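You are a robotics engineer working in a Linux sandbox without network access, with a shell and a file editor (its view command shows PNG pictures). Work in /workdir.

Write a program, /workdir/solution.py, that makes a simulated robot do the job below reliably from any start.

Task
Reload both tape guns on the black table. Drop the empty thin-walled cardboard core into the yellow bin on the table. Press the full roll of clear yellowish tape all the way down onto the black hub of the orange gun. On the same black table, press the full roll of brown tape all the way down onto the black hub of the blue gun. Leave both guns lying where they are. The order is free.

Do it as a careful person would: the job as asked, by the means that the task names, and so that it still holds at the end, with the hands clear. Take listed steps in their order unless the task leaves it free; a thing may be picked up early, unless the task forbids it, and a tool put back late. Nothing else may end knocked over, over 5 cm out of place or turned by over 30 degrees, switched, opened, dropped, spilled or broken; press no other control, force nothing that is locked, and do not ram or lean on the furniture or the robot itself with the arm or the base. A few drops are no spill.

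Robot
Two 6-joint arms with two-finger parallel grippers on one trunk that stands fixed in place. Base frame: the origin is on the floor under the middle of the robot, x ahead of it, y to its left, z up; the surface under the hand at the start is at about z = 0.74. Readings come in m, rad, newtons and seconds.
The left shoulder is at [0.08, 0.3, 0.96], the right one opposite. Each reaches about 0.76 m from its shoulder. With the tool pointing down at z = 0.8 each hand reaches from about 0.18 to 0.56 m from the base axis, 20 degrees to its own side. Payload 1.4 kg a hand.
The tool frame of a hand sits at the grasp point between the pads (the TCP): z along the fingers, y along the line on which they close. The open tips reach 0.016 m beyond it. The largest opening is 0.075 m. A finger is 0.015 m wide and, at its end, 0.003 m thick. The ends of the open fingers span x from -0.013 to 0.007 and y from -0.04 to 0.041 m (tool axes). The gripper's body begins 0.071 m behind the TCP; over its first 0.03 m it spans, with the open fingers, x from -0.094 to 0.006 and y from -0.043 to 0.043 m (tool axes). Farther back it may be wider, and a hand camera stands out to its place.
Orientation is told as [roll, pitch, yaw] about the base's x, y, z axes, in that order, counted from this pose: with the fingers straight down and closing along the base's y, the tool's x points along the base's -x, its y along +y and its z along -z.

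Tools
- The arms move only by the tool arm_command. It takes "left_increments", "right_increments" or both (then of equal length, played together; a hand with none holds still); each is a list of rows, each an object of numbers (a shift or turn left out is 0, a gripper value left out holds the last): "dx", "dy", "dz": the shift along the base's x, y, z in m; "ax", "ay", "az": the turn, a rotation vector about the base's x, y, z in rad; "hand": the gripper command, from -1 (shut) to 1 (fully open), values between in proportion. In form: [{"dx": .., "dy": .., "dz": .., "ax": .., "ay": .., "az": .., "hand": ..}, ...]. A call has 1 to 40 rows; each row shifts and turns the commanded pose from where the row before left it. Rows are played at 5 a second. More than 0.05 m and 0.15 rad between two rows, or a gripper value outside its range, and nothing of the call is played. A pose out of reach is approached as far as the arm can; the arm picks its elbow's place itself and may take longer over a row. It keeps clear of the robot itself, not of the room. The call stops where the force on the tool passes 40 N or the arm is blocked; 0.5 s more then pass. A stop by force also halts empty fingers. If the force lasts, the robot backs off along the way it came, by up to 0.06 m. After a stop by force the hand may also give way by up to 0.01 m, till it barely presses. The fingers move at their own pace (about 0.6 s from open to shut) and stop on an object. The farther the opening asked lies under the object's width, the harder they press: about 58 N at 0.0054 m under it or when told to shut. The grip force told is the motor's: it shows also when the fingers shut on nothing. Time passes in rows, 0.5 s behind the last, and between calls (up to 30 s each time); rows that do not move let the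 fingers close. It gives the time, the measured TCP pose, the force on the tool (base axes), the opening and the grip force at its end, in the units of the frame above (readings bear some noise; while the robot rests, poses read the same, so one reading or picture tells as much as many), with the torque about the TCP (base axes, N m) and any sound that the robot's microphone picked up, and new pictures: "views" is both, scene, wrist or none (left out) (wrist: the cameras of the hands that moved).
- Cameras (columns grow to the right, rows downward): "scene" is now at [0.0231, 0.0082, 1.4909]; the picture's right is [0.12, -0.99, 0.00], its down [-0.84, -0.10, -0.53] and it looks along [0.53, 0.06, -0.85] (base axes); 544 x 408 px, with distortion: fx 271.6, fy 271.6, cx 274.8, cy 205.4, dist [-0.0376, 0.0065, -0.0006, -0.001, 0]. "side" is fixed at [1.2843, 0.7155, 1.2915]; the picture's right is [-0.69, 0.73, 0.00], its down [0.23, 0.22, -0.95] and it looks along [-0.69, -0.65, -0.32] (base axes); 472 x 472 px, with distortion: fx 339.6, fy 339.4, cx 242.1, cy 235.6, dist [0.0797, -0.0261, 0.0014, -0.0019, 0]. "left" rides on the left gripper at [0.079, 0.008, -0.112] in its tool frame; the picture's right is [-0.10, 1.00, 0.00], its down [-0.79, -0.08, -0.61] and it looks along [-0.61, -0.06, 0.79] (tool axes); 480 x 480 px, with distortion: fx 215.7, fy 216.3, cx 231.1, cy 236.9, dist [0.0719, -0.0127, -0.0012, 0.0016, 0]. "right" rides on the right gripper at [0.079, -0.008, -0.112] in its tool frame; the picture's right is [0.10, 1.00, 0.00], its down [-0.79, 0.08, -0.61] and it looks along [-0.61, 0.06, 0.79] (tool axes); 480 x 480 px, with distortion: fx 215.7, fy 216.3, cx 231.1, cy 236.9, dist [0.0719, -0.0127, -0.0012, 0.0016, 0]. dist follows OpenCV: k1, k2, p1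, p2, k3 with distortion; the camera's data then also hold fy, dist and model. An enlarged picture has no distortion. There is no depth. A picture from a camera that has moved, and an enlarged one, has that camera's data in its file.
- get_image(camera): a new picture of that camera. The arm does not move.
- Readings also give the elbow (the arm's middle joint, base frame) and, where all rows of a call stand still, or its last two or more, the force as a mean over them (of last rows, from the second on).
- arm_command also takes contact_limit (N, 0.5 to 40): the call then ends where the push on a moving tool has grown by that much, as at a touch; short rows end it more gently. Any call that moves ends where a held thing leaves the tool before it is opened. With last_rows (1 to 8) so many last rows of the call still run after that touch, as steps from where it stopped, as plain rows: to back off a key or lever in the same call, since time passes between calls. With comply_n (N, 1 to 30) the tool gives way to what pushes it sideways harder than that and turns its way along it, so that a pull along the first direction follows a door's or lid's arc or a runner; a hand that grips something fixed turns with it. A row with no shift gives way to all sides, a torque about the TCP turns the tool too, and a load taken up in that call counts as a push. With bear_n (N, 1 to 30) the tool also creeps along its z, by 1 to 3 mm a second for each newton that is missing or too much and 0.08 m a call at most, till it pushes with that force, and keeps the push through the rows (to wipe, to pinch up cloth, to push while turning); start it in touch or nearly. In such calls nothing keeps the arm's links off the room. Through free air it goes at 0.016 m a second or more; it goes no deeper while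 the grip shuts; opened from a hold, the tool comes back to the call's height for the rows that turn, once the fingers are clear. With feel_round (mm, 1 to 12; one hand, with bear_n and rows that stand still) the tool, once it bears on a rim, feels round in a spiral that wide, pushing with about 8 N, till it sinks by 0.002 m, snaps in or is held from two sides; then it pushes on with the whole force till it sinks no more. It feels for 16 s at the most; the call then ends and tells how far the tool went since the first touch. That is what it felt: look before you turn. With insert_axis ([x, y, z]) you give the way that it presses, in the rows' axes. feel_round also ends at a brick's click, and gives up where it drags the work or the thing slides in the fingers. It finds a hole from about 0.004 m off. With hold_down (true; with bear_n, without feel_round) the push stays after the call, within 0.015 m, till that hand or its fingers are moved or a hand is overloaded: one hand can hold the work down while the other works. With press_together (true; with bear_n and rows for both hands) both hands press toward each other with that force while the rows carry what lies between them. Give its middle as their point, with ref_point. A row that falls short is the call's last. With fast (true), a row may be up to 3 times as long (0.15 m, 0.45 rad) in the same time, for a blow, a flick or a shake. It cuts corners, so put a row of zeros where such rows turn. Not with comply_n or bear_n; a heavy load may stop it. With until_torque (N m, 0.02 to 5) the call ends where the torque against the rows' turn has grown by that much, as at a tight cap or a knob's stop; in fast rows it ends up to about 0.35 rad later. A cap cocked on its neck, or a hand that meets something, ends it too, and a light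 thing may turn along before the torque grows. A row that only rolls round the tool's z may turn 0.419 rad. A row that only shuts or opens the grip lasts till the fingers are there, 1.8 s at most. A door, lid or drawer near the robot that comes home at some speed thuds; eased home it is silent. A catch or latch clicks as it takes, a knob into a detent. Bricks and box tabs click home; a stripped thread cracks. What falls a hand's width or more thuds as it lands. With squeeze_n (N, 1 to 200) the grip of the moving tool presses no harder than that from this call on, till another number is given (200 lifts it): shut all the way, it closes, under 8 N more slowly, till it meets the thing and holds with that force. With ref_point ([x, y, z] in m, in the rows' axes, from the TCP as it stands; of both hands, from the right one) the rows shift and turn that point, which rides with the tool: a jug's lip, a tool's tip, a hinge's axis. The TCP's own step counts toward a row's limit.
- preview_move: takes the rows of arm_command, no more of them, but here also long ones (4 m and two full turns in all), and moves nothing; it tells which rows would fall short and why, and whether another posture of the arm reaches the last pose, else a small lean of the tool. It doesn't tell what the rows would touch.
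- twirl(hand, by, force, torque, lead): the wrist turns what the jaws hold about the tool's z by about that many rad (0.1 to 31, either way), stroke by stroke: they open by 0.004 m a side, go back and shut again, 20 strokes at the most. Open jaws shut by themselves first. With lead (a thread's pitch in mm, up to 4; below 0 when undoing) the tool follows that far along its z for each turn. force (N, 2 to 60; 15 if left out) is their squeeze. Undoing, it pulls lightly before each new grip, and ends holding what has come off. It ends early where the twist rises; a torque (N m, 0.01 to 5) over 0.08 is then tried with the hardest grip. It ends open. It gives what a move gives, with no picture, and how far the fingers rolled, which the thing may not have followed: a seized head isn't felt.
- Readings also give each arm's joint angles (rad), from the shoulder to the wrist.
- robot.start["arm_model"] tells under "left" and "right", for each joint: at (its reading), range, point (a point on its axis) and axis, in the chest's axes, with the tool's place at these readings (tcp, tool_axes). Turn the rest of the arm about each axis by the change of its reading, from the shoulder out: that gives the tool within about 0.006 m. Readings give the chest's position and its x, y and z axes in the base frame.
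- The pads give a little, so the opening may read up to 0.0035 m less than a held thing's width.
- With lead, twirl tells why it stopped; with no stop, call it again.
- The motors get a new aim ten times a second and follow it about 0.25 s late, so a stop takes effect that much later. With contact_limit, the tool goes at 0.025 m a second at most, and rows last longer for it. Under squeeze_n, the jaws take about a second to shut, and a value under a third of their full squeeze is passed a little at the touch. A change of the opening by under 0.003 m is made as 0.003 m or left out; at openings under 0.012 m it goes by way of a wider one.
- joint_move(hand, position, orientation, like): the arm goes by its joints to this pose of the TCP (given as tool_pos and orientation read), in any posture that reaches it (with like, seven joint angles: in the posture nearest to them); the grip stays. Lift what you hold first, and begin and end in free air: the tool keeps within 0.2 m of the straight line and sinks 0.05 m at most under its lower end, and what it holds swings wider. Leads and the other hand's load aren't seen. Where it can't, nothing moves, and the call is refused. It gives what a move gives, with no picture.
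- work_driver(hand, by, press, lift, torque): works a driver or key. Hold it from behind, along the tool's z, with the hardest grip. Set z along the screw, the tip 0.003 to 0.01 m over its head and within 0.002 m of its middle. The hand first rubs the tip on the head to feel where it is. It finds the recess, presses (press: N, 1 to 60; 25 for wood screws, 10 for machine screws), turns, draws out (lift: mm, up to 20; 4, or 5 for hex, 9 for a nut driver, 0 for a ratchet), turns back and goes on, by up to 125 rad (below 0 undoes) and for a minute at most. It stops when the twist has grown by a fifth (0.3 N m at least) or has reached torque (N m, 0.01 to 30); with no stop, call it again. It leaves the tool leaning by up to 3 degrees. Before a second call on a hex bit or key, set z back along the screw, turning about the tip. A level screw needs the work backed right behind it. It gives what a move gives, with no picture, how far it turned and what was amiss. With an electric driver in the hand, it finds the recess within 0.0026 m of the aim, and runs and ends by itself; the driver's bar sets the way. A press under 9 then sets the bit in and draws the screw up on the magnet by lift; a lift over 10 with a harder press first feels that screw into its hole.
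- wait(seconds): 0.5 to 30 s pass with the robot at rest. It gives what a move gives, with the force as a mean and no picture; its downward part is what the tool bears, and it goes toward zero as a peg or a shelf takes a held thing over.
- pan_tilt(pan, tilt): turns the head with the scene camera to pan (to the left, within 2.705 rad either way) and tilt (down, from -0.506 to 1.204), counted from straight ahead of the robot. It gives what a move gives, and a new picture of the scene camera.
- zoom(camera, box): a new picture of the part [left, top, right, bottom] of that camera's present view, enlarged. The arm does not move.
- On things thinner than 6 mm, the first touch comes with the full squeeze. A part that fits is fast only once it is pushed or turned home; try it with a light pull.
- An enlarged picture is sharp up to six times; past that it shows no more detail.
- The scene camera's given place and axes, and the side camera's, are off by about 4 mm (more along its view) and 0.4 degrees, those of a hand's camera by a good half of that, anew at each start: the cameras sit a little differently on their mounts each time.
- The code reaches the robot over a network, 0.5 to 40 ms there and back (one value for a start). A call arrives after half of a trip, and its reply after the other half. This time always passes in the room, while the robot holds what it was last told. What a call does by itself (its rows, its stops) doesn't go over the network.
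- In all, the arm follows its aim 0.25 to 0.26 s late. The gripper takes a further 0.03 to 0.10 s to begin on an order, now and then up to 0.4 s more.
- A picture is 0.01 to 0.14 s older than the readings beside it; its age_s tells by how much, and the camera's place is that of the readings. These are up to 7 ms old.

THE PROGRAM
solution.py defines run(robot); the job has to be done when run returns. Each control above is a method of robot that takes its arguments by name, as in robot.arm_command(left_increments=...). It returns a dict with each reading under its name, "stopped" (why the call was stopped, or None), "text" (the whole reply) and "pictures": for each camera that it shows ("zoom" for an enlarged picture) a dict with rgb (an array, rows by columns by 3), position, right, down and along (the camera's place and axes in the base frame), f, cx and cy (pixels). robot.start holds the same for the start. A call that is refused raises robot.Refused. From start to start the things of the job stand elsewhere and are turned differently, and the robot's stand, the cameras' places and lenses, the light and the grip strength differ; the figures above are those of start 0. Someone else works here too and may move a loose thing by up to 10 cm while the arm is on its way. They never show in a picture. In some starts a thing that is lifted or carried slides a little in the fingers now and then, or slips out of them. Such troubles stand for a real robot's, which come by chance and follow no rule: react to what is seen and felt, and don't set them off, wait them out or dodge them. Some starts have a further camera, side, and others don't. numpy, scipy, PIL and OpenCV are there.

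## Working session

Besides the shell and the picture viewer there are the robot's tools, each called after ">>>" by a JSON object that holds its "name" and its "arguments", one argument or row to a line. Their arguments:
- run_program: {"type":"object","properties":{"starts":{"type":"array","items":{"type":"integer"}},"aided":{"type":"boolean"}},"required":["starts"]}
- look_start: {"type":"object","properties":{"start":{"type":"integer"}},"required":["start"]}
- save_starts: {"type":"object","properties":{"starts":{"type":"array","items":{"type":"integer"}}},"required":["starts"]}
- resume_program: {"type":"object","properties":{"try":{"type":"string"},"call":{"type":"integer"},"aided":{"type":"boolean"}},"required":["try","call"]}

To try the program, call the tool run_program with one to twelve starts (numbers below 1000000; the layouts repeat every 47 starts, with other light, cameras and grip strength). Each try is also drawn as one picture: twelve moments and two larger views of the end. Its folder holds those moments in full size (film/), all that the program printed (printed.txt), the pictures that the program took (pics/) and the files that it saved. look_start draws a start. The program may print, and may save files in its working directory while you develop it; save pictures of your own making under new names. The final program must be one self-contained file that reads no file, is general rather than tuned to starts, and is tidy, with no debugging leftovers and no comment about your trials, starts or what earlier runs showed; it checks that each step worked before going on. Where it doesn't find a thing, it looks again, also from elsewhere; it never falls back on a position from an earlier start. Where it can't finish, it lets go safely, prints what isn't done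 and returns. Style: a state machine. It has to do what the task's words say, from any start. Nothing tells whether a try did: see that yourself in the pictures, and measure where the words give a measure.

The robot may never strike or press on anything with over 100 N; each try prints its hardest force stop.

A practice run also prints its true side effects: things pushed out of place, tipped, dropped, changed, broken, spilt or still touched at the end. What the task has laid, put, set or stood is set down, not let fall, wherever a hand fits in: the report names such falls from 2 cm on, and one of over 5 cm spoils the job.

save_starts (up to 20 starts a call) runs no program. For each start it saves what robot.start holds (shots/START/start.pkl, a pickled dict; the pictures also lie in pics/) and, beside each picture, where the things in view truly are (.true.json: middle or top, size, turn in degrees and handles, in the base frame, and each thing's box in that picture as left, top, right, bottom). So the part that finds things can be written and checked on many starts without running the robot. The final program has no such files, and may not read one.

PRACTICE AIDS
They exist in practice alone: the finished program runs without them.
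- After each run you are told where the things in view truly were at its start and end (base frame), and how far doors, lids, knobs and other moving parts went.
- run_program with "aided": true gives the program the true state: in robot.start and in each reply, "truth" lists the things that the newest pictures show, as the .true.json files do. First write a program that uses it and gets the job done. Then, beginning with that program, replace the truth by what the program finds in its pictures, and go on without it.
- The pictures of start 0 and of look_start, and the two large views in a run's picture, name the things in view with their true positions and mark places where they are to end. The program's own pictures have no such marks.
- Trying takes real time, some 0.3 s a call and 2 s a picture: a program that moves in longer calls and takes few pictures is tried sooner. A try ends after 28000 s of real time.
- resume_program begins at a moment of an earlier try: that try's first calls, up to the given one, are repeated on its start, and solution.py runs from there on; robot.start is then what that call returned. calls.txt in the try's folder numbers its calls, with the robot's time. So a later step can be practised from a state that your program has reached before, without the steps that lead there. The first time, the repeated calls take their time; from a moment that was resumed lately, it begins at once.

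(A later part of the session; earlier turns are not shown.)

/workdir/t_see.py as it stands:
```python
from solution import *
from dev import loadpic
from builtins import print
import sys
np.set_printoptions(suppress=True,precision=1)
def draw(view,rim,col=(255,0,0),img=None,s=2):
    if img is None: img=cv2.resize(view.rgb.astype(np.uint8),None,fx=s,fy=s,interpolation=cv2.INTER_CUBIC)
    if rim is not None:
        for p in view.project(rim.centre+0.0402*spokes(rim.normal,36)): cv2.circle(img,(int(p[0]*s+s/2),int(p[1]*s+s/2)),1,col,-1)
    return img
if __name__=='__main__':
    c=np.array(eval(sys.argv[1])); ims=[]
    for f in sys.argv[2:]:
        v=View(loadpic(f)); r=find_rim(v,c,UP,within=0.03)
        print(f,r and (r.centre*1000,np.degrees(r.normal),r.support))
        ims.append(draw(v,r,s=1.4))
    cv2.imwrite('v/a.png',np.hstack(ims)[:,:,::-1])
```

```bash
cd /workdir; cat src/f_plan.py; cat dev_tail.py; cat build.py; cat lg.sh
```

```text
# ---------------------------------------------------------------- planning

TIP = np.array([0.007, 0.0, 0.016])
GRIP_LENGTH = 0.026
HOVER = 0.075
WAY_CLEARANCE = 0.025
SAG_PER_REACH = 0.06
YAWS = np.radians(np.arange(-180.0, 180.0, 10.0))


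def nominal_load(kind, pitch, side):
    """Where an upright tube lies in a hand that takes its wall; side is where its middle is."""
    axes = tool_axes(0.0, pitch)
    middle = (RADIUS[kind] + BORE) / 2 - 0.001
    ahead = 0.009 * np.cos(pitch) - GRIP_LENGTH * np.sin(pitch) / 2
    centre = axes @ TIP + [ahead, side * middle, GRIP_LENGTH * np.cos(pitch)]
    return Load(kind, centre @ axes, UP @ axes)


def pose_for(load, centre, axes):
    return centre - apply(axes, load.centre), axes


def rate(arm, world, position, axes, opening, without, load=None):
    """The cost of poses for nearness to joint ends and obstacles; infinite where they won't do."""
    angles, slack = arm.linkage.angles(position, axes), arm.linkage.slack(position, axes)
    centres, radii = arm.balls(position, axes, opening, load)
    clear = world.clearance(centres, radii, without)
    joints = arm.linkage.joints(angles)
    upper = joints[..., 0, None, :] + np.linspace(0, 1, 6)[:, None] * (joints[..., 1, None, :] - joints[..., 0, None, :])
    camera = position + apply(axes, CAMERA)
    clear = np.minimum(clear, np.linalg.norm(upper - camera[..., None, :], axis=-1).min(-1) - 0.08)
    cost = 4 * np.maximum(0.3 - slack, 0) + 100 * np.maximum(0.025 - clear, 0) + 0.25 * abs(angles[..., 4:]).sum(-1)
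    cost += 2 * np.maximum(np.linalg.norm(position - arm.linkage.base, axis=-1) - 0.45, 0)
    return np.where((slack > 0.07) & (clear > 0.005), cost, np.inf)


def hiding_cost(arm, eye, load, position, axes):
    """The cost of poses for how much of a held rim the arm hides from the head camera."""
    centres, radii = arm.balls(position, axes, wall(load.kind))
    joints = arm.linkage.joints(arm.linkage.angles(position, axes))
    limbs = [joints[..., i, :] * (1 - s) + joints[..., i + 1, :] * s for i in (1, 2) for s in np.linspace(0, 1, 7 - 2 * i)]
    centres = np.concatenate([centres, np.stack(limbs, -2)], -2) - eye
    radii = np.r_[radii, np.full(len(limbs), 0.045)]
    rim = position[..., None, :] + (load.centre + CARD * spokes(load.normal, 16)) @ np.swapaxes(axes, -1, -2) - eye
    along = unit(rim) @ np.swapaxes(centres, -1, -2)
    off = (centres ** 2).sum(-1)[..., None, :] - along ** 2
    hidden = ((off < radii ** 2) & (along < np.linalg.norm(rim, axis=-1)[..., None])).any(-1).mean(-1)
    return 8 * np.maximum(hidden - 0.25, 0)


def best_axes(arm, world, load, rim, heights, opening, without, eye=None):
    """The best way round a tube for a hand that holds it at some heights over a rim: cost and tool axes."""
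    straight = turn_onto(FINGERS_DOWN @ load.normal, UP) @ FINGERS_DOWN
    ways = turn_onto(UP, rim.normal) @ turn(np.multiply.outer(YAWS, UP)) @ straight
    position, axes = pose_for(load, rim.centre + np.multiply.outer(heights, rim.normal), np.repeat(ways[:, None], len(heights), 1))
    cost = rate(arm, world, position, axes, opening, without)
    if eye is not None:
        cost += hiding_cost(arm, eye, load, position, axes)
    return cost.max(1).min(), ways[cost.max(1).argmin()]


def standing_at(spot, lift=0.0):
    return Rim(flat(spot) + (TABLE + TUBE_HEIGHT + lift) * UP, UP)


def plan_pick(arm, world, load, rim):
    return best_axes(arm, world, load, rim, [0.0, 0.04, HOVER, 0.1], wall(load.kind) + GRASP_PLAY, [load.kind])


def plan_mount(arm, world, load, eye):
    colour = GUN_OF[load.kind]
    seat = standing_at(world.guns[colour].foot, SEAT)
    return best_axes(arm, world, load, seat, [0.012, 0.06, 0.135], wall(load.kind) + RELEASE_PLAY, [load.kind, colour], eye)


def plan_stand(arm, world, load, spot):
    return best_axes(arm, world, load, standing_at(spot), [0.0, 0.04, 0.1], wall(load.kind) + GRASP_PLAY, [load.kind])


def plan_drop(arm, world, load, eye):
    """The best pose from which to let the core go into the bin, with its cost."""
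    own = grid(np.arange(-0.05, 0.066, 0.015), span(0.014, 0.007), [0.0]).reshape(-1, 3)
    spots = world.bin.to_base(own)
    toward = bearing(world.bin.foot - arm.linkage.base)
    turns = grid(toward + span(0.6, 0.15), np.radians(np.arange(10.0, 91.0, 10.0))).reshape(-1, 2)
    axes = tool_axes(*turns.T)
    tilt = np.arccos(np.clip(apply(axes, load.normal)[:, 2], -1, 1))
    middle = load.centre - TUBE_HEIGHT / 2 * load.normal
    above = TABLE + BIN_SIZE[2] + 0.08
    position = spots[:, None] - apply(axes, middle) + (above - TABLE) * UP
    spot, way = np.nonzero((arm.linkage.slack(position, axes) > 0.07) & (tilt < 1.15))
    if not len(spot):
        return np.inf, None
    position, axes = position[spot, way], axes[way]
    body = load.balls()
    inside = world.bin.to_own(position[:, None] + body[:, :3] @ np.swapaxes(axes, -1, -2))
    room = np.minimum(0.07 - abs(inside[..., 1]), np.minimum(0.108 - inside[..., 0], inside[..., 0] + 0.102)) - body[:, 3]
    room = room.min(1)
    cost = np.where(room > 0.008, 100 * np.maximum(0.03 - room, 0), np.inf) + 1.5 * tilt[way] ** 2 + 0.5 * abs(turns[way, 0] - toward)
    keep = np.argsort(cost)[:60]
    cost = cost[keep] + 0.6 * hiding_cost(arm, eye, load, position[keep], axes[keep])
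    sinks = np.arange(0.0, 0.15, 0.02)
    position = position[keep, None] - np.multiply.outer(sinks, UP)
    axes = np.repeat(axes[keep, None], len(sinks), 1)
    on_way = np.maximum.accumulate(rate(arm, world, position, axes, DROP_OPENING, ["core"], load), 1)
    cost = cost[:, None] + on_way + 10 * (sinks[-1] - sinks)
    best = np.unravel_index(cost.argmin(), cost.shape)
    return cost[best], (position[best], axes[best], sinks[best[1]])


def plan_press(arm, world, kind, rim):
    """The best way to put both open fingertips on a roll's face: cost, axes, TCP from the rim."""
    ways = grid(YAWS, np.radians(np.arange(10.0, 66.0, 5.0)), [-1.0, 1.0]).reshape(-1, 3)
    axes = tool_axes(ways[:, 0], ways[:, 1])
    chord = 0.027 * ways[:, 2:] * heading(ways[:, 0])
    offset = chord - apply(axes, TIP)
    heights = np.array([-0.004, 0.03, HOVER])
    position = rim.centre + offset[:, None] + np.multiply.outer(heights, UP)
    stack = np.repeat(axes[:, None], len(heights), 1)
    cost = rate(arm, world, position, stack, OPEN, [kind, GUN_OF[kind]]).max(1)
    cost += np.where(arm.linkage.slack(position[:, 0] - 0.04 * UP, axes) > 0.05, 0, np.inf)
    cost += 1.5 * abs(ways[:, 1] - 0.35) + 0.3 * (ways[:, 2] > 0) + 400 * chord @ flat(rim.normal)
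    best = cost.argmin()
    return cost[best], axes[best], offset[best]


@dataclass
class Errand:
    """One tube's trip: which arm takes it how, and to where ("hub", "bin" or "table")."""
    cost: float
    arm: Arm
    load: Load
    axes: np.ndarray
    goal: str
    spot: np.ndarray = None


def holds(kind):
    """The ways to hold a tube, with what each costs."""
    best = 0.6 if kind == "core" else 0.4
    for pitch in np.radians(np.arange(0.0, 41.0 if kind == "core" else 61.0, 5.0)):
        for side in (1, -1):
            yield 2.5 * abs(pitch - best), nominal_load(kind, pitch, side)


def rank_holds(arms, kind, ending):
    """Every arm and hold for which an ending can be planned, the cheapest first."""
    ways = [(cost + ending(arm, load)[0], arm, load) for arm in arms for cost, load in holds(kind)]
    return sorted((way for way in ways if np.isfinite(way[0])), key=lambda way: way[0])


def best_errand(world, rim, ways, goal, spot=None):
    best = None
    for cost, arm, load in ways:
        if best and cost >= best.cost:
            break
        extra, axes = plan_pick(arm, world, load, rim)
        if np.isfinite(extra) and (best is None or cost + extra < best.cost):
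            best = Errand(cost + extra, arm, load, axes, goal, spot)
    return best


def free_spots(world, kind):
    """Places with room for a tube; they lie between things, so they are on the table."""
    feet = [rim.foot for rim in world.tubes.values()] + [gun.foot for gun in world.guns.values()]
    feet += [gun.to_base([0.19, 0.025, 0]) for gun in world.guns.values()]
    hull = cv2.convexHull(np.array(feet, np.float32)[:, :2].copy())
    spots = grid(np.arange(0.2, 0.8, 0.03), span(0.7, 0.03), [TABLE + 0.03]).reshape(-1, 3)
    spots = spots[[cv2.pointPolygonTest(hull, (float(x), float(y)), True) > -0.01 for x, y, _ in spots]]
    ring = spots[:, None] + np.vstack([np.zeros(3), (RADIUS[kind] - 0.005) * spokes(UP, 12), 0.025 * spokes(UP, 6)])
    return spots[world.clearance(ring, 0.005, [kind]) > 0.02]


def plan_relay(arms, world, kind, ways):
    """A trip to a free place from which the tube can be brought home."""
    rim = world.tubes[kind]
    options = []
    for spot in free_spots(world, kind):
        onward = best_errand(world, standing_at(spot), ways[:3], "table")
        if onward and gap_xy(spot, rim.centre) > 0.04:
            options.append((onward.cost + 2 * gap_xy(spot, rim.centre), spot))
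    for _, spot in sorted(options, key=lambda option: option[0])[:8]:
        stands = rank_holds(arms, kind, lambda arm, load: plan_stand(arm, world, load, spot))
        errand = best_errand(world, rim, stands, "table", spot)
        if errand:
            return errand
    return None


def plan_errand(arms, world, kind, eye, relay):
    """The trip that brings a tube home or, with relay and failing that, nearer to it."""
    ending, goal = (plan_drop, "bin") if kind == "core" else (plan_mount, "hub")
    ways = rank_holds(arms, kind, lambda arm, load: ending(arm, world, load, eye))
    errand = best_errand(world, world.tubes[kind], ways, goal)
    return plan_relay(arms, world, kind, ways) if relay and ways and errand is None else errand


def ladder(linkage, position, axes, floor):
    """The arm's angles at steps straight above a pose, from a floor up, as far as it reaches well."""
    steps = position + np.multiply.outer(np.arange(0.0, 0.25, 0.015), UP)
    axes = np.repeat(axes[None], len(steps), 0)
    top = max(np.minimum.accumulate(linkage.slack(steps, axes) > 0.15).sum(), 1)
    return linkage.angles(steps, axes)[min((steps[:, 2] < floor).sum(), top - 1):top]


def plan_way(arm, world, goal, without):
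    """Poses from where the tool is told to be to a goal: up as far as needed, across, and down."""
    linkage, ends = arm.linkage, (arm.told, goal)
    wanted = WAY_CLEARANCE + SAG_PER_REACH * max(gap_xy(end[0], linkage.base) for end in ends)
    floor = TABLE if arm.load else max(end[0][2] for end in ends)
    here, there = (ladder(linkage, *end, floor) for end in ends)
    best = None
    for i, j in sorted(np.ndindex(len(here), len(there)), key=lambda steps: 3 * steps[0] + 2 * steps[1]):
        path = linkage.pose(here[i] + np.linspace(0, 1, 40)[:, None] * (there[j] - here[i]))
        clear = world.clearance(*arm.balls(*path, max(arm.gap, arm.opening), arm.load), without).min()
        if best is None or clear > best[0] + 0.002:
            best = clear, path
        if clear >= wanted:
            break
    if best[0] < 0.003:
        raise Setback(f"no free way for the {arm.name} arm")
    note('way', best[0] * 1000, 'z', ends[0][0][2], best[1][0][0, 2], best[1][0][:, 2].max(), best[1][0][-1, 2], goal[0][2])
    positions = np.vstack([ends[0][0], best[1][0], goal[0]])
    turns = Rotation.from_matrix([ends[0][1], *best[1][1], goal[1]])
    pace = 0.028 if arm.load else 0.04
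    lengths = np.maximum(np.linalg.norm(np.diff(positions, axis=0), axis=1) / pace, (turns[1:] * turns[:-1].inv()).magnitude() / 0.12)
    times = np.r_[0, np.cumsum(lengths + 1e-6)]
    count = int(times[-1] * 1.15) + 2
    share = np.arange(1, count + 1) / count
    moments = np.minimum(times[-1] * (share - 0.5 * np.sin(2 * np.pi * share) / (2 * np.pi)), times[-1])
    return list(zip(np.stack([np.interp(moments, times, p) for p in positions.T], -1), Slerp(times, turns)(moments).as_matrix()))



# ---- dev wrapper
import pickle as _pk, time as _tm, traceback as _tb
np.set_printoptions(suppress=True, linewidth=200, precision=1)
_LOG = []
_F = []
_N = {'empty tape core': 'core', 'clear tape roll': 'clear', 'brown tape stock roll': 'brown', 'orange tape gun hub': 'Ohub',
      'blue tape gun hub': 'Bhub', 'parts bin': 'bin'}


_print = print


def print(*a):
    if str(a[0]).startswith('Not done'):
        _print(*a)
    note('PRINT', *a)


def note(*a):
    if not _F:
        _F.append(open('log.txt', 'w'))
    _print('      #', *[round(float(x), 3) if isinstance(x, (float, np.floating)) else x for x in a], file=_F[0], flush=True)


class _Proxy:
    def __init__(s, robot):
        s.robot, s.start, s.Refused, s.n, s.last = robot, robot.start, robot.Refused, 0, {}
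        s.show(robot.start)

    def show(s, r):
        out = []
        for t in r.get('truth', []):
            if t['name'] in _N:
                v = (t.get('centre', t.get('top')), t.get('tilt'), t.get('yaw') if _N[t['name']] in ('Ohub', 'Bhub', 'bin') else None)
                if s.last.get(t['name']) != v:
                    out.append('%s %s t%s y%s' % (_N[t['name']], *v))
                s.last[t['name']] = v
        if out:
            note('   TRUE', ' | '.join(out))

    def __getattr__(s, name):
        def call(**k):
            r = getattr(s.robot, name)(**k)
            s.n += 1
            _LOG.append((name, k, {a: b for a, b in r.items() if a != 'pictures'}))
            line = '%d %s' % (s.n, name)
            if name == 'arm_command':
                h = 'left' if 'left_increments' in k else 'right'
                line += ' %s n%d t%.1f pos%s gap %.4f F%s' % (h[0], len(k[h + '_increments']), r['time_s'], r[h + '_tool_pos'], r[h + '_finger_gap'], r[h + '_wrist_force'])
                extra = [l for l in r['text'].split('\n') if l.split(':')[0] not in r]
                if extra or r['stopped']:
                    line += ' !! %s %s' % (r['stopped'], extra)
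            else:
                line += ' ' + str(k.get('camera', k))
            note(line)
            s.show(r)
            return r
        return call


def _wrap(name):
    f = getattr(Job, name)

    def g(self):
        t = _tm.process_time()
        note('=====', name.upper(), self.kind)
        try:
            r = f(self)
        except Setback as e:
            note('SETBACK', e)
            raise
        if name == 'survey':
            w = self.world
            note('world', {k: (np.round(v.centre * 1000, 1).tolist(), round(np.degrees(v.tilt), 1)) for k, v in w.tubes.items()},
                 {k: np.round(v.foot[:2] * 1000, 1).tolist() for k, v in w.guns.items()}, w.bin and (np.round(w.bin.foot[:2], 3).tolist(), round(np.degrees(w.bin.heading))))
        if name == 'choose' and r is State.APPROACH:
            e = self.errand
            note('errand', self.kind, e.arm.name, 'pitch', round(np.degrees(np.arctan2(-e.load.normal[0], -e.load.normal[2]))), 'side', int(np.sign(e.load.centre[1])), 'yaw', round(np.degrees(bearing(np.cross(e.axes[:, 1], UP)))), 'cost', e.cost, e.goal, e.spot)
        note('cpu', _tm.process_time() - t)
        return r
    setattr(Job, name, g)


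for _s in State:
    if _s is not State.END:
        _wrap(_s.name.lower())


def run(robot):
    try:
        Job(_Proxy(robot)).run()
    except Exception:
        note(_tb.format_exc())
        raise
    finally:
        _pk.dump(_LOG, open('log.pkl', 'wb'))
import glob,sys
s=''.join(open(f).read() for f in sorted(glob.glob('/workdir/src/[a-y]_*.py')))
if len(sys.argv)>1: s+=open(sys.argv[1]).read()
open('/workdir/solution.py','w').write(s)
#!/bin/bash
# lg.sh run from to
sed -n "${2:-1},${3:-\$}p" runs/$1/log.txt | grep -v 'zoom scene\|get_image\|cpu' | sed 's/^ *# //; s/np.float64//g; s/arm_command //' | cut -c1-${4:-170}
```

```bash
cd /workdir; ./lg.sh 015_start23 195 330 200; ls runs/015_start23 runs/015_start23/film; cat runs/015_start23/printed.txt
```

```text
===== SURVEY clear
way 126.984 z 0.906 0.981 0.981 0.975 0.975
99 r n26 t129.2 pos[0.0925, -0.5613, 0.9771] gap 0.0749 F[0.4, -3.8, 1.2]
100 pan_tilt {'pan': 0.0, 'tilt': 0.95}
world {'brown': ([521.3, 394.7, 811.9], (0.1)), 'core': ([860.7, -254.4, 814.2], (0.4)), 'clear': ([452.7, -70.6, 818.3], (0.1))} {'orange': [452.5, -71.0], 'blue': [515.0, 173.5]} ([0.851, -0.26], 10
===== CHOOSE clear
106 pan_tilt {'pan': 0.32495100899153256, 'tilt': 0.95}
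errand brown left pitch 25 side -1 yaw 20 cost 0.257 hub None
===== APPROACH brown
way 127.409 z 0.974 0.974 0.986 0.986 0.881
108 l n19 t138.6 pos[0.5037, 0.4392, 0.8888] gap 0.0442 F[-0.5, 1.9, 2.1]
bias [-4.6  2.6  8.1] [ 4.6 -3.   0. ] 0.821
110 l n4 t140.1 pos[0.4972, 0.4391, 0.8464] gap 0.0442 F[1.9, 1.9, 0.7]
111 l n2 t141.0 pos[0.4968, 0.4392, 0.8464] gap 0.0442 F[0.9, 1.0, -1.3]
112 l n2 t142.0 pos[0.4974, 0.4395, 0.8533] gap 0.0442 F[-0.1, 0.6, -2.6]
bias [ 0.5 -0.3  2.7] [ 4.8 -3.   0. ] 0.722
114 l n5 t143.7 pos[0.5023, 0.4409, 0.8304] gap 0.0442 F[0.2, 0.8, 2.1]
115 l n3 t144.8 pos[0.4986, 0.4379, 0.8157] gap 0.0442 F[0.0, 0.8, 1.9]
bias [-0.3  0.5 -1. ] [ 4.7 -2.9  0. ] 0.643
miss [-0.4  2.  -0.2] [-2.7 -0.8 -5.7  5.7 20.  -2.8]
===== GRASP brown
117 l n4 t146.6 pos[0.4985, 0.4384, 0.8155] gap 0.0205 F[-0.6, -0.2, 2.3]
   TRUE brown [0.52, 0.392, 0.776] t0 yNone
118 l n2 t147.6 pos[0.498, 0.4387, 0.8165] gap 0.0205 F[-1.8, -0.1, -1.7]
   TRUE brown [0.519, 0.392, 0.776] t0 yNone
119 l n3 t148.7 pos[0.488, 0.4356, 0.8203] gap 0.0205 F[0.1, 0.2, -6.6]
   TRUE brown [0.507, 0.388, 0.779] t3 yNone
120 l n5 t150.2 pos[0.4925, 0.4384, 0.8596] gap 0.0205 F[-0.3, -0.1, -5.5]
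   TRUE brown [0.512, 0.392, 0.817] t2 yNone
load [ -7.9 -45.5  -3.7] [-24.6   0.6 -51.7] depth 23.684 0.628
===== ALIGN brown
way 53.415 z 0.884 0.884 0.991 0.991 0.946
122 l n15 t153.2 pos[0.519, 0.2266, 0.983] gap 0.0000 F[-0.3, 0.8, -1.0] !! stopped in row 11 (left hand): the held thing left the tool; the commanded pose is now the measured one []
   TRUE brown [0.491, 0.42, 0.777] t1 yNone | Bhub [0.504, 0.137, 0.747] tNone y-76.0
SETBACK the left arm stopped: stopped in row 11 (left hand): the held thing left the tool; the commanded pose is now the measured one
PRINT align: the left arm stopped: stopped in row 11 (left hand): the held thing left the tool; the commanded pose is now the measured one
===== RECOVER brown
123 l n2 t154.1 pos[0.5191, 0.2271, 0.9829] gap 0.0000 F[0.3, -0.1, 0.0]
   TRUE brown [0.49, 0.422, 0.776] t0 yNone | Bhub [0.504, 0.137, 0.746] tNone y-76.0
124 l n4 t155.8 pos[0.5191, 0.2271, 0.9829] gap 0.0432 F[-0.8, -0.3, -0.2]
125 l n2 t156.8 pos[0.5184, 0.2269, 0.9939] gap 0.0432 F[-5.4, 0.3, -2.8]
126 l n2 t157.7 pos[0.5186, 0.2271, 1.0029] gap 0.0432 F[-9.3, 1.3, -4.2]
127 l n4 t159.1 pos[0.5194, 0.2275, 1.0441] gap 0.0432 F[-5.4, 1.4, -4.6]
===== SURVEY brown
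way 136.87 z 1.042 1.042 1.042 0.99 0.975
128 l n21 t163.8 pos[0.0911, 0.559, 0.9749] gap 0.0432 F[0.3, 0.0, -0.9]
129 pan_tilt {'pan': 0.0, 'tilt': 0.95}
world {'brown': ([495.5, 425.4, 811.0], (0.1)), 'clear': ([452.6, -70.6, 818.5], (0.1))} {'orange': [452.5, -71.0], 'blue': [509.0, 141.0]} ([0.851, -0.26], 10)
===== CHOOSE brown
135 pan_tilt {'pan': 0.2702374149653954, 'tilt': 0.95}
errand brown left pitch 25 side -1 yaw 20 cost 0.252 hub None
===== APPROACH brown
way 128.106 z 0.975 0.975 0.985 0.985 0.88
137 l n18 t172.7 pos[0.4777, 0.4683, 0.8857] gap 0.0432 F[-0.6, 1.3, 0.9]
bias [-6.   3.3  9.3] [ 5.  -2.8 -0. ] 0.843
139 l n4 t174.3 pos[0.4691, 0.4696, 0.844] gap 0.0432 F[4.7, 1.9, -0.3]
140 l n2 t175.2 pos[0.4702, 0.4702, 0.8528] gap 0.0432 F[0.9, 1.2, -0.7]
bias [0.4 0.3 2.7] [ 5.1 -2.8 -0. ] 0.726
142 l n4 t176.7 pos[0.4735, 0.4729, 0.8274] gap 0.0432 F[-0.4, -0.4, 2.4]
143 l n2 t177.7 pos[0.4717, 0.4712, 0.8175] gap 0.0432 F[0.5, -0.2, 1.5]
bias [ 0.   0.8 -1.2] [ 4.9 -2.7 -0. ] 0.638
miss [-0.5  1.  -1.8] [-1.4  0.4 -5.4  4.3 14.4 -7.8]
===== GRASP brown
145 l n4 t179.5 pos[0.4721, 0.4715, 0.8176] gap 0.0179 F[0.4, 0.7, 2.4]
   TRUE brown [0.493, 0.423, 0.776] t0 yNone
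146 l n2 t180.4 pos[0.4711, 0.4713, 0.8186] gap 0.0179 F[-0.6, -0.3, -3.2]
   TRUE brown [0.492, 0.422, 0.776] t0 yNone
147 l n3 t181.6 pos[0.461, 0.468, 0.822] gap 0.0179 F[0.4, -0.5, -5.9]
   TRUE brown [0.48, 0.419, 0.779] t3 yNone
148 l n5 t183.4 pos[0.4806, 0.4755, 0.8793] gap 0.0000 F[-0.3, 0.0, 0.4] !! stopped in row 5 (left hand): the held thing left the tool; the commanded pose is now the measured one []
   TRUE brown [0.481, 0.419, 0.776] t0 yNone
SETBACK the left arm stopped: stopped in row 5 (left hand): the held thing left the tool; the commanded pose is now the measured one
PRINT grasp: the left arm stopped: stopped in row 5 (left hand): the held thing left the tool; the commanded pose is now the measured one
===== RECOVER brown
149 l n2 t184.3 pos[0.4807, 0.4755, 0.8794] gap 0.0000 F[-0.5, 0.1, 0.3]
150 l n4 t185.8 pos[0.4807, 0.4754, 0.8794] gap 0.0438 F[-0.4, -0.7, -0.3]
151 l n2 t186.8 pos[0.4778, 0.4745, 0.8816] gap 0.0438 F[-0.2, -0.6, -2.3]
152 l n3 t187.9 pos[0.4814, 0.4757, 0.8989] gap 0.0438 F[-0.3, -0.6, -1.9]
153 l n4 t189.2 pos[0.4822, 0.4757, 0.9378] gap 0.0438 F[-0.2, 0.1, -1.9]
===== SURVEY brown
way 127.14 z 0.948 0.978 0.978 0.975 0.975
154 l n16 t193.0 pos[0.092, 0.5597, 0.9743] gap 0.0438 F[2.8, 5.5, 2.3]
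155 pan_tilt {'pan': 0.0, 'tilt': 0.95}
world {'brown': ([486.2, 422.9, 811.1], (0.1)), 'clear': ([452.8, -70.6, 818.3], (0.0))} {'orange': [452.5, -71.0], 'blue': [509.0, 140.5]} ([0.848, -0.26], 10)
===== CHOOSE brown
160 pan_tilt {'pan': 0.26932487396161203, 'tilt': 0.95}
errand brown left pitch 25 side -1 yaw 20 cost 0.235 hub None
===== APPROACH brown
way 128.224 z 0.974 0.974 0.985 0.985 0.88
162 l n18 t202.0 pos[0.4674, 0.4652, 0.8873] gap 0.0438 F[-0.6, 0.8, 2.0]
bias [-5.8  3.4  9.3] [ 5.  -2.7 -0. ] 0.825
164 l n4 t203.6 pos[0.4625, 0.4688, 0.8523] gap 0.0438 F[4.3, 1.3, 1.1]
bias [-0.2  1.   1.4] [ 5.  -2.7 -0. ] 0.749
166 l n5 t205.3 pos[0.4631, 0.4687, 0.8166] gap 0.0438 F[0.3, 0.2, 3.0]
bias [-0.   0.3  0.1] [ 4.9 -2.6 -0. ] 0.625
miss [-1.6  1.2 -0.8] [-2.1  0.9 -6.3  5.2 12.4 -4.4]
===== GRASP brown
runs/015_start23:
calls.txt
film
film.png
log.pkl
log.txt
pics
printed.txt
solution.py

runs/015_start23/film:
00_0s.png
01_20s.png
02_42s.png
03_57s.png
04_74s.png
05_100s.png
06_123s.png
07_150s.png
08_178s.png
09_208s.png
10_242s.png
11_275s.png
```

```bash
cd /workdir; wc -l runs/015_start24/log.txt; ./lg.sh 015_start24 235 330 220
```

```text
306 runs/015_start24/log.txt
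load [ -3.3 -49.7  -7.1] [-19.5   1.8 -53.9] depth 23.694 0.614
===== ALIGN brown
way 56.507 z 0.87 0.885 0.961 0.961 0.946
121 l n18 t156.9 pos[0.556, 0.2756, 0.9329] gap 0.0196 F[2.4, 0.5, -3.3]
   TRUE brown [0.555, 0.232, 0.9] t5 yNone
new paint blue 0 342
load [ -3.4 -49.4  -7.1] [-19.4   1.8 -53.9] depth 23.615 0.692
align [ -9.   10.8 123.8] [4.7 1. ] 0.798
125 l n3 t158.4 pos[0.5571, 0.2645, 0.926] gap 0.0196 F[2.9, 0.3, -4.8]
   TRUE brown [0.557, 0.222, 0.891] t1 yNone
align [ -4.4   1.1 115.1] [ 1.4 -0.1] 0.812
127 l n2 t159.5 pos[0.5591, 0.2635, 0.9206] gap 0.0196 F[8.0, -0.8, -2.5]
   TRUE brown [0.56, 0.221, 0.885] t1 yNone
align [ -1.7   0.2 109.5] [ 0.4 -0.3] 0.789
129 l n3 t160.9 pos[0.5581, 0.2637, 0.9064] gap 0.0196 F[8.3, -0.4, -3.2]
   TRUE brown [0.559, 0.221, 0.871] t0 yNone
align [-1.6 -0.2 94.9] [-0.  -0.1] 0.798
131 l n2 t162.0 pos[0.5613, 0.2648, 0.9003] gap 0.0196 F[0.7, -0.4, -3.1]
   TRUE brown [0.563, 0.22, 0.865] t1 yNone
align [ 2.7 -0.7 89.1] [-0.9 -0. ] 0.771
133 l n2 t163.0 pos[0.5599, 0.2644, 0.8984] gap 0.0196 F[2.5, 0.1, -2.5]
   TRUE brown [0.561, 0.22, 0.864] t0 yNone
align [ 0.5 -0.7 87.9] [-0.5 -0. ] 0.771
===== MOUNT brown
135 l n3 t164.3 pos[0.5591, 0.2644, 0.8886] gap 0.0196 F[3.9, -0.1, -2.0]
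   TRUE brown [0.56, 0.22, 0.854] t0 yNone
136 l n3 t165.5 pos[0.5601, 0.2643, 0.8824] gap 0.0196 F[-5.0, 0.1, -3.3]
   TRUE brown [0.562, 0.22, 0.848] t1 yNone
137 l n3 t166.6 pos[0.5598, 0.2639, 0.8754] gap 0.0196 F[0.5, 0.5, -1.8]
   TRUE brown [0.561, 0.22, 0.841] t1 yNone
138 l n3 t167.8 pos[0.5587, 0.2649, 0.8705] gap 0.0196 F[-7.2, 0.1, -1.3]
   TRUE brown [0.56, 0.221, 0.837] t1 yNone | Bhub [0.56, 0.22, 0.746] tNone y-90.0
139 l n3 t168.9 pos[0.5588, 0.2646, 0.8699] gap 0.0196 F[-4.1, 0.8, 3.8]
140 l n3 t170.1 pos[0.5596, 0.264, 0.8513] gap 0.0196 F[1.9, 0.9, 0.7]
   TRUE brown [0.56, 0.22, 0.818] t0 yNone
141 l n3 t171.2 pos[0.559, 0.2634, 0.8409] gap 0.0196 F[1.4, -0.5, -0.9]
   TRUE brown [0.56, 0.22, 0.807] t0 yNone
142 l n3 t172.4 pos[0.5589, 0.2644, 0.8347] gap 0.0196 F[1.3, 0.2, 1.3]
   TRUE brown [0.56, 0.22, 0.801] t1 yNone
mount left 0.625
143 l n2 t173.3 pos[0.5581, 0.2647, 0.8321] gap 0.0196 F[7.9, -1.0, -1.4]
   TRUE brown [0.56, 0.22, 0.798] t1 yNone
144 l n4 t174.9 pos[0.5582, 0.2657, 0.8321] gap 0.0336 F[3.5, -0.2, -0.4]
   TRUE brown [0.56, 0.217, 0.782] t0 yNone | Bhub [0.56, 0.216, 0.746] tNone y-88.0
145 l n2 t175.8 pos[0.5545, 0.266, 0.8347] gap 0.0336 F[-0.6, 0.3, -1.8]
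146 l n3 t177.0 pos[0.5597, 0.2649, 0.8534] gap 0.0336 F[0.9, 0.5, -2.5]
147 l n4 t178.3 pos[0.5582, 0.265, 0.8905] gap 0.0336 F[-0.6, -0.7, -2.5]
===== SURVEY brown
way 122.169 z 0.901 0.976 0.982 0.975 0.975
148 l n23 t183.5 pos[0.0926, 0.5594, 0.974] gap 0.0336 F[0.1, 1.7, -0.7]
149 pan_tilt {'pan': 0.0, 'tilt': 0.95}
world {'brown': ([788.5, -332.3, 815.1], (0.1)), 'clear': ([500.1, -21.1, 818.0], (0.1))} {'orange': [499.5, -21.5], 'blue': [561.5, 219.0]} ([0.814, -0.423], 181)
===== CHOOSE brown
PRINT Not done: the brown roll is not pressed home on the blue gun.
```

```bash
cd /workdir; grep -n 'world\|TRUE.*bin\|TRUE.*core\|drop shift\|core patch' runs/015_start24/log.txt | cut -c1-260; echo; grep -n 'world\|TRUE.*bin\|drop shift\|core patch' runs/015_start29/log.txt | cut -c1-260; grep 'TRUE.*core' runs/015_start29/log.txt | tail -8;  ls runs/015_start24/pics | tail -12
```

```text
1:      #    TRUE core [0.297, -0.154, 0.776] t0 yNone | bin [0.76, -0.382, 0.802] t0 y-178.0 | clear [0.509, -0.313, 0.776] t0 yNone | Ohub [0.497, -0.028, 0.746] tNone y-90.0 | brown [0.337, 0.413, 0.776] t0 yNone | Bhub [0.56, 0.22, 0.747] tNone y-90.0
13:      # world {'core': ([299.2, -153.3, 813.2], np.float64(0.2)), 'brown': ([336.8, 413.9, 811.7], np.float64(0.2)), 'clear': ([512.5, -311.2, 811.5], np.float64(0.1))} {'orange': [499.0, -26.0], 'blue': [562.0, 223.0]} ([0.762, -0.37], 271)
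35:      #    TRUE core [0.297, -0.158, 0.776] t0 yNone
37:      #    TRUE core [0.291, -0.16, 0.779] t1 yNone
39:      #    TRUE core [0.297, -0.158, 0.796] t0 yNone
41:      #    TRUE core [0.297, -0.157, 0.826] t0 yNone
48:      #    TRUE core [0.761, -0.329, 0.951] t26 yNone
54:      # drop shift [-6.9 -0.6 -2.4] sink 0.1 aim [-36.    0.5 104.4]
56:      #    TRUE core [0.755, -0.332, 0.881] t24 yNone
58:      #    TRUE core [0.759, -0.335, 0.862] t27 yNone
60:      #    TRUE core [0.785, -0.336, 0.78] t0 yNone
71:      # core patch 5221
77:      # world {'clear': ([512.5, -311.2, 811.5], np.float64(0.1)), 'brown': ([788.3, -332.3, 815.2], np.float64(0.1))} {'orange': [499.0, -26.5], 'blue': [561.5, 222.5]} ([0.821, -0.425], 180)
170:      # world {'brown': ([337.0, 414.1, 811.3], np.float64(0.2)), 'clear': ([499.8, -21.1, 818.1], np.float64(0.1))} {'orange': [499.5, -21.5], 'blue': [561.5, 222.5]} ([0.814, -0.423], 182)
205:      # world {'brown': ([337.0, 414.1, 811.4], np.float64(0.2)), 'clear': ([500.2, -21.1, 817.9], np.float64(0.1))} {'orange': [499.5, -21.5], 'blue': [561.5, 222.5]} ([0.814, -0.423], 182)
302:      # world {'brown': ([788.5, -332.3, 815.1], np.float64(0.1)), 'clear': ([500.1, -21.1, 818.0], np.float64(0.1))} {'orange': [499.5, -21.5], 'blue': [561.5, 219.0]} ([0.814, -0.423], 181)

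1:      #    TRUE core [0.311, -0.15, 0.776] t0 yNone | bin [0.818, -0.218, 0.802] t0 y157.0 | clear [0.457, -0.442, 0.776] t0 yNone | Ohub [0.447, -0.078, 0.746] tNone y-90.0 | brown [0.354, 0.321, 0.776] t0 yNone | Bhub [0.51, 0.17, 0.747] tNone y-90.0
13:      # world {'core': ([310.3, -152.4, 813.0], np.float64(0.2)), 'brown': ([355.4, 318.2, 811.3], np.float64(0.1)), 'clear': ([455.7, -444.5, 812.0], np.float64(0.1))} {'orange': [447.0, -80.5], 'blue': [511.5, 167.5]} ([0.815, -0.225], 66)
41:      # core patch 0
48:      # world {'core': ([220.3, -159.1, 812.0], np.float64(0.2)), 'brown': ([355.3, 318.1, 811.5], np.float64(0.1)), 'clear': ([456.3, -444.8, 811.3], np.float64(0.1))} {'orange': [447.0, -81.0], 'blue': [511.0, 167.0]} ([0.817, -0.227], 66)
89:      # drop shift [ 4.4 -1.8 -2.8] sink 0.04 aim [-34.   -1.1 167.4]
106:      # core patch 2288
112:      # world {'brown': ([355.4, 318.6, 810.9], np.float64(0.1)), 'clear': ([456.2, -444.7, 811.5], np.float64(0.1))} {'orange': [447.0, -81.0], 'blue': [511.0, 167.0]} ([0.817, -0.229], 67)
165:      # world {'clear': ([468.2, -427.9, 811.9], np.float64(0.1)), 'brown': ([355.4, 318.6, 810.9], np.float64(0.1))} {'orange': [447.0, -81.0], 'blue': [511.0, 167.0]} ([0.816, -0.229], 67)
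210:      # world {'brown': ([355.4, 318.5, 811.1], np.float64(0.2)), 'clear': ([469.2, -427.0, 811.8], np.float64(0.1))} {'orange': [447.0, -81.0], 'blue': [511.0, 167.0]} ([0.817, -0.229], 67)
302:      # world {'brown': ([355.4, 318.5, 811.1], np.float64(0.1)), 'clear': ([447.9, -77.2, 818.3], np.float64(0.0))} {'orange': [447.5, -77.5], 'blue': [511.0, 167.0]} ([0.817, -0.229], 67)
334:      # world {'brown': ([355.4, 318.5, 811.1], np.float64(0.1)), 'clear': ([448.1, -77.2, 818.3], np.float64(0.0))} {'orange': [447.5, -77.5], 'blue': [511.0, 167.0]} ([0.816, -0.229], 67)
424:      # world {'clear': ([448.1, -77.2, 818.3], np.float64(0.0)), 'brown': ([510.3, 164.1, 818.3], np.float64(0.1))} {'orange': [447.5, -77.5], 'blue': [510.5, 164.0]} ([0.817, -0.229], 67)
455:      # world {'clear': ([448.1, -77.2, 818.3], np.float64(0.0)), 'brown': ([510.4, 164.1, 818.3], np.float64(0.1))} {'orange': [447.5, -77.5], 'blue': [510.5, 163.5]} ([0.818, -0.225], 66)
      #    TRUE core [0.221, -0.158, 0.777] t1 yNone
      #    TRUE core [0.214, -0.16, 0.781] t2 yNone
      #    TRUE core [0.223, -0.158, 0.796] t1 yNone
      #    TRUE core [0.221, -0.157, 0.827] t1 yNone
      #    TRUE core [0.798, -0.253, 0.958] t50 yNone
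      #    TRUE core [0.804, -0.257, 0.918] t49 yNone
      #    TRUE core [0.809, -0.257, 0.919] t52 yNone
      #    TRUE core [0.812, -0.272, 0.8] t45 yNone
171_scene.json
171_scene.png
172_zoom.json
172_zoom.png
173_zoom.json
173_zoom.png
174_zoom.json
174_zoom.png
175_zoom.json
175_zoom.png
176_zoom.json
176_zoom.png
```

```bash
cd /workdir; ls runs/015_start24/pics | head -30; ls runs/015_start29/pics | head -50; ls runs/015_start29/film; cat mont.py
```

```text
000_left.json
000_left.png
000_right.json
000_right.png
000_scene.json
000_scene.png
000_side.json
000_side.png
004_scene.json
004_scene.png
005_zoom.json
005_zoom.png
006_zoom.json
006_zoom.png
007_zoom.json
007_zoom.png
008_zoom.json
008_zoom.png
009_zoom.json
009_zoom.png
010_scene.json
010_scene.png
011_zoom.json
011_zoom.png
014_right.json
014_right.png
016_right.json
016_right.png
018_right.json
018_right.png
000_left.json
000_left.png
000_right.json
000_right.png
000_scene.json
000_scene.png
000_side.json
000_side.png
004_scene.json
004_scene.png
005_zoom.json
005_zoom.png
006_zoom.json
006_zoom.png
007_zoom.json
007_zoom.png
008_zoom.json
008_zoom.png
009_zoom.json
009_zoom.png
010_scene.json
010_scene.png
011_zoom.json
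011_zoom.png
014_right.json
014_right.png
016_right.json
016_right.png
024_scene.json
024_scene.png
025_zoom.json
025_zoom.png
026_scene.json
026_scene.png
027_zoom.json
027_zoom.png
028_zoom.json
028_zoom.png
029_zoom.json
029_zoom.png
030_zoom.json
030_zoom.png
031_zoom.json
031_zoom.png
032_scene.json
032_scene.png
033_zoom.json
033_zoom.png
036_right.json
036_right.png
00_0s.png
01_20s.png
02_35s.png
03_63s.png
04_81s.png
05_101s.png
06_121s.png
07_141s.png
08_167s.png
09_212s.png
10_246s.png
11_286s.png
import sys,cv2,numpy as np
def mont(files,cols,out,scale=1.0,labels=None):
    ims=[cv2.imread(f) if isinstance(f,str) else f for f in files]
    h=max(i.shape[0] for i in ims); w=max(i.shape[1] for i in ims)
    rows=(len(ims)+cols-1)//cols
    M=np.zeros((rows*h,cols*w,3),np.uint8)
    for k,i in enumerate(ims):
        i=i.copy()
        if labels: cv2.putText(i,str(labels[k]),(4,16),0,0.55,(0,255,255),1)
        M[k//cols*h:k//cols*h+i.shape[0],k%cols*w:k%cols*w+i.shape[1]]=i
    if scale!=1: M=cv2.resize(M,None,fx=scale,fy=scale,interpolation=cv2.INTER_CUBIC if scale>1 else cv2.INTER_AREA)
    cv2.imwrite(out,M)
if __name__=='__main__':
    mont(sys.argv[4:],int(sys.argv[1]),sys.argv[2],float(sys.argv[3]),[f.split('/')[-1][:-4] for f in sys.argv[4:]])
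```

View /workdir/runs/015_start29/film.png

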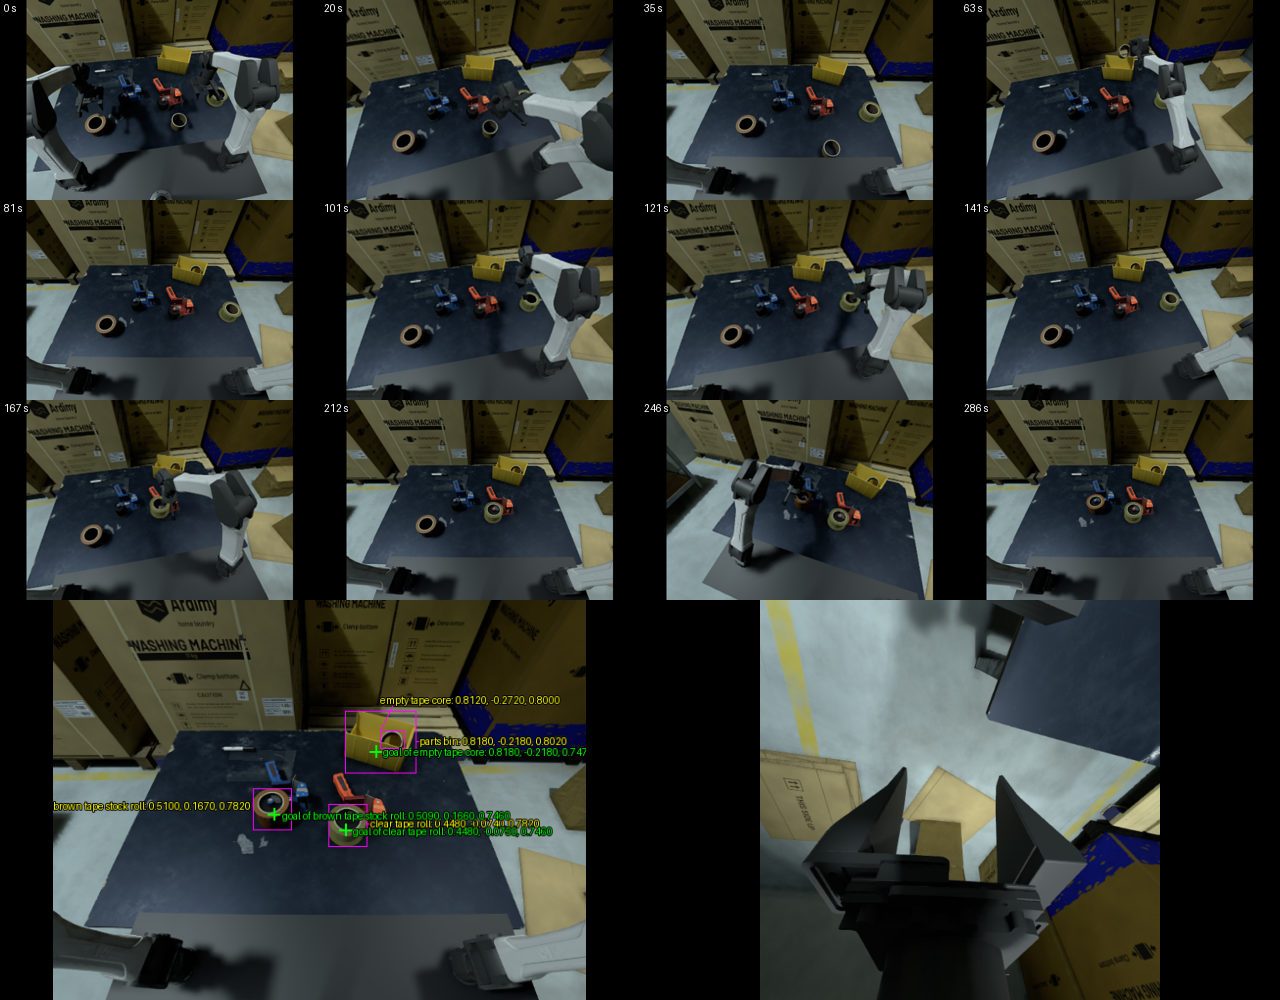

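```bash
cd /workdir; ls runs/015_start24/pics/*scene.png | tr '\n' ' '; cat dev.py; cat t_show.py | head -60
```

```text
runs/015_start24/pics/000_scene.png runs/015_start24/pics/004_scene.png runs/015_start24/pics/010_scene.png runs/015_start24/pics/027_scene.png runs/015_start24/pics/041_scene.png runs/015_start24/pics/043_scene.png runs/015_start24/pics/048_scene.png runs/015_start24/pics/065_scene.png runs/015_start24/pics/094_scene.png runs/015_start24/pics/121_scene.png runs/015_start24/pics/126_scene.png runs/015_start24/pics/142_scene.png runs/015_start24/pics/171_scene.png import numpy as np, cv2, json, pickle, glob
from scipy.spatial.transform import Rotation as Rot
from scipy.optimize import least_squares
from scipy.ndimage import map_coordinates, gaussian_filter1d
R0=np.diag([-1.,1,-1])
def rv(v): return Rot.from_rotvec(v).as_matrix()
def loadpic(f):
    f=f[:-4] if f.endswith('.png') else f
    d=json.load(open(f+'.json'))
    for k in ('position','right','down','along','dist'):
        if k in d: d[k]=np.array(d[k],float)
    d['rgb']=cv2.imread(f+'.png')[:,:,::-1].copy()
    return d
def truth(s):
    T={}
    for f in glob.glob(f'/workdir/shots/{s%47}/pics/*.true.json'):
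        for t in json.load(open(f))['things']: T[t['name']]=t
    return T
class Cam:
    def __init__(s,d):
        s.rgb=d['rgb']; s.p=np.array(d['position'],float); s.R=Rot.from_matrix(np.array([d['right'],d['down'],d['along']]).T).as_matrix()
        s.f=np.array([d['f'],d.get('fy',d['f'])]); s.c=np.array([d['cx'],d['cy']]); s.k=np.array(d.get('dist',np.zeros(5)),float)
    def proj(s,P,p=None,R=None):
        q=(np.asarray(P,float)-(s.p if p is None else p))@(s.R if R is None else R)
        x=q[...,0]/q[...,2];y=q[...,1]/q[...,2];r=x*x+y*y;k=s.k
        g=1+r*(k[0]+r*(k[1]+r*k[4]))
        return np.stack([x*g+2*k[2]*x*y+k[3]*(r+2*x*x),y*g+k[2]*(r+2*y*y)+2*k[3]*x*y],-1)*s.f+s.c
def circle(c,r,n=90):
    a=np.arange(n)*2*np.pi/n
    return np.asarray(c)+r*np.stack([np.cos(a),np.sin(a),0*a],1)
import sys
from t_held import *
from t_see import draw
ims=[]
for a in sys.argv[1:]:
    d,n=a.split(':')
    for p,st,t in cases('runs/'+d):
        if p.endswith(n+'_zoom.png'):
            v=View(loadpic(p)); c=np.array(t['centre'])+0.036*UP
            rng=np.random.default_rng(sum(map(ord,p)))
            r=find_rim(v,c+rng.uniform(-.008,.008,3),UP,within=0.025,full=True)
            print(p,(r.centre-c)*1000,r.support)
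            v.rgb=np.clip(v.rgb*2,0,255)
            im=draw(v,r,s=2.5); u=(v.project(c)*2.5).astype(int)
            ims.append(np.pad(im,((400,400),(400,400),(0,0)))[u[1]+400-280:u[1]+400+420,u[0]+400-320:u[0]+400+320])
cv2.imwrite('v/a.png',np.hstack(ims)[:,:,::-1])
```

```bash
cd /workdir; python3 - <<'E'
import cv2,numpy as np
ims=[cv2.imread(f'runs/015_start24/pics/{n}_scene.png')[20:200,300:544] for n in ('004','043','171')]
cv2.imwrite('v/a.png',cv2.resize(np.hstack(ims),None,fx=2.2,fy=2.2,interpolation=cv2.INTER_CUBIC))
E
cat t_see.py | head -80
```

```text
from solution import *
from dev import loadpic
from builtins import print
import sys
np.set_printoptions(suppress=True,precision=1)
def draw(view,rim,col=(255,0,0),img=None,s=2):
    if img is None: img=cv2.resize(view.rgb.astype(np.uint8),None,fx=s,fy=s,interpolation=cv2.INTER_CUBIC)
    if rim is not None:
        for p in view.project(rim.centre+0.0402*spokes(rim.normal,36)): cv2.circle(img,(int(p[0]*s+s/2),int(p[1]*s+s/2)),1,col,-1)
    return img
if __name__=='__main__':
    c=np.array(eval(sys.argv[1])); ims=[]
    for f in sys.argv[2:]:
        v=View(loadpic(f)); r=find_rim(v,c,UP,within=0.03)
        print(f,r and (r.centre*1000,np.degrees(r.normal),r.support))
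        ims.append(draw(v,r,s=1.4))
    cv2.imwrite('v/a.png',np.hstack(ims)[:,:,::-1])
```

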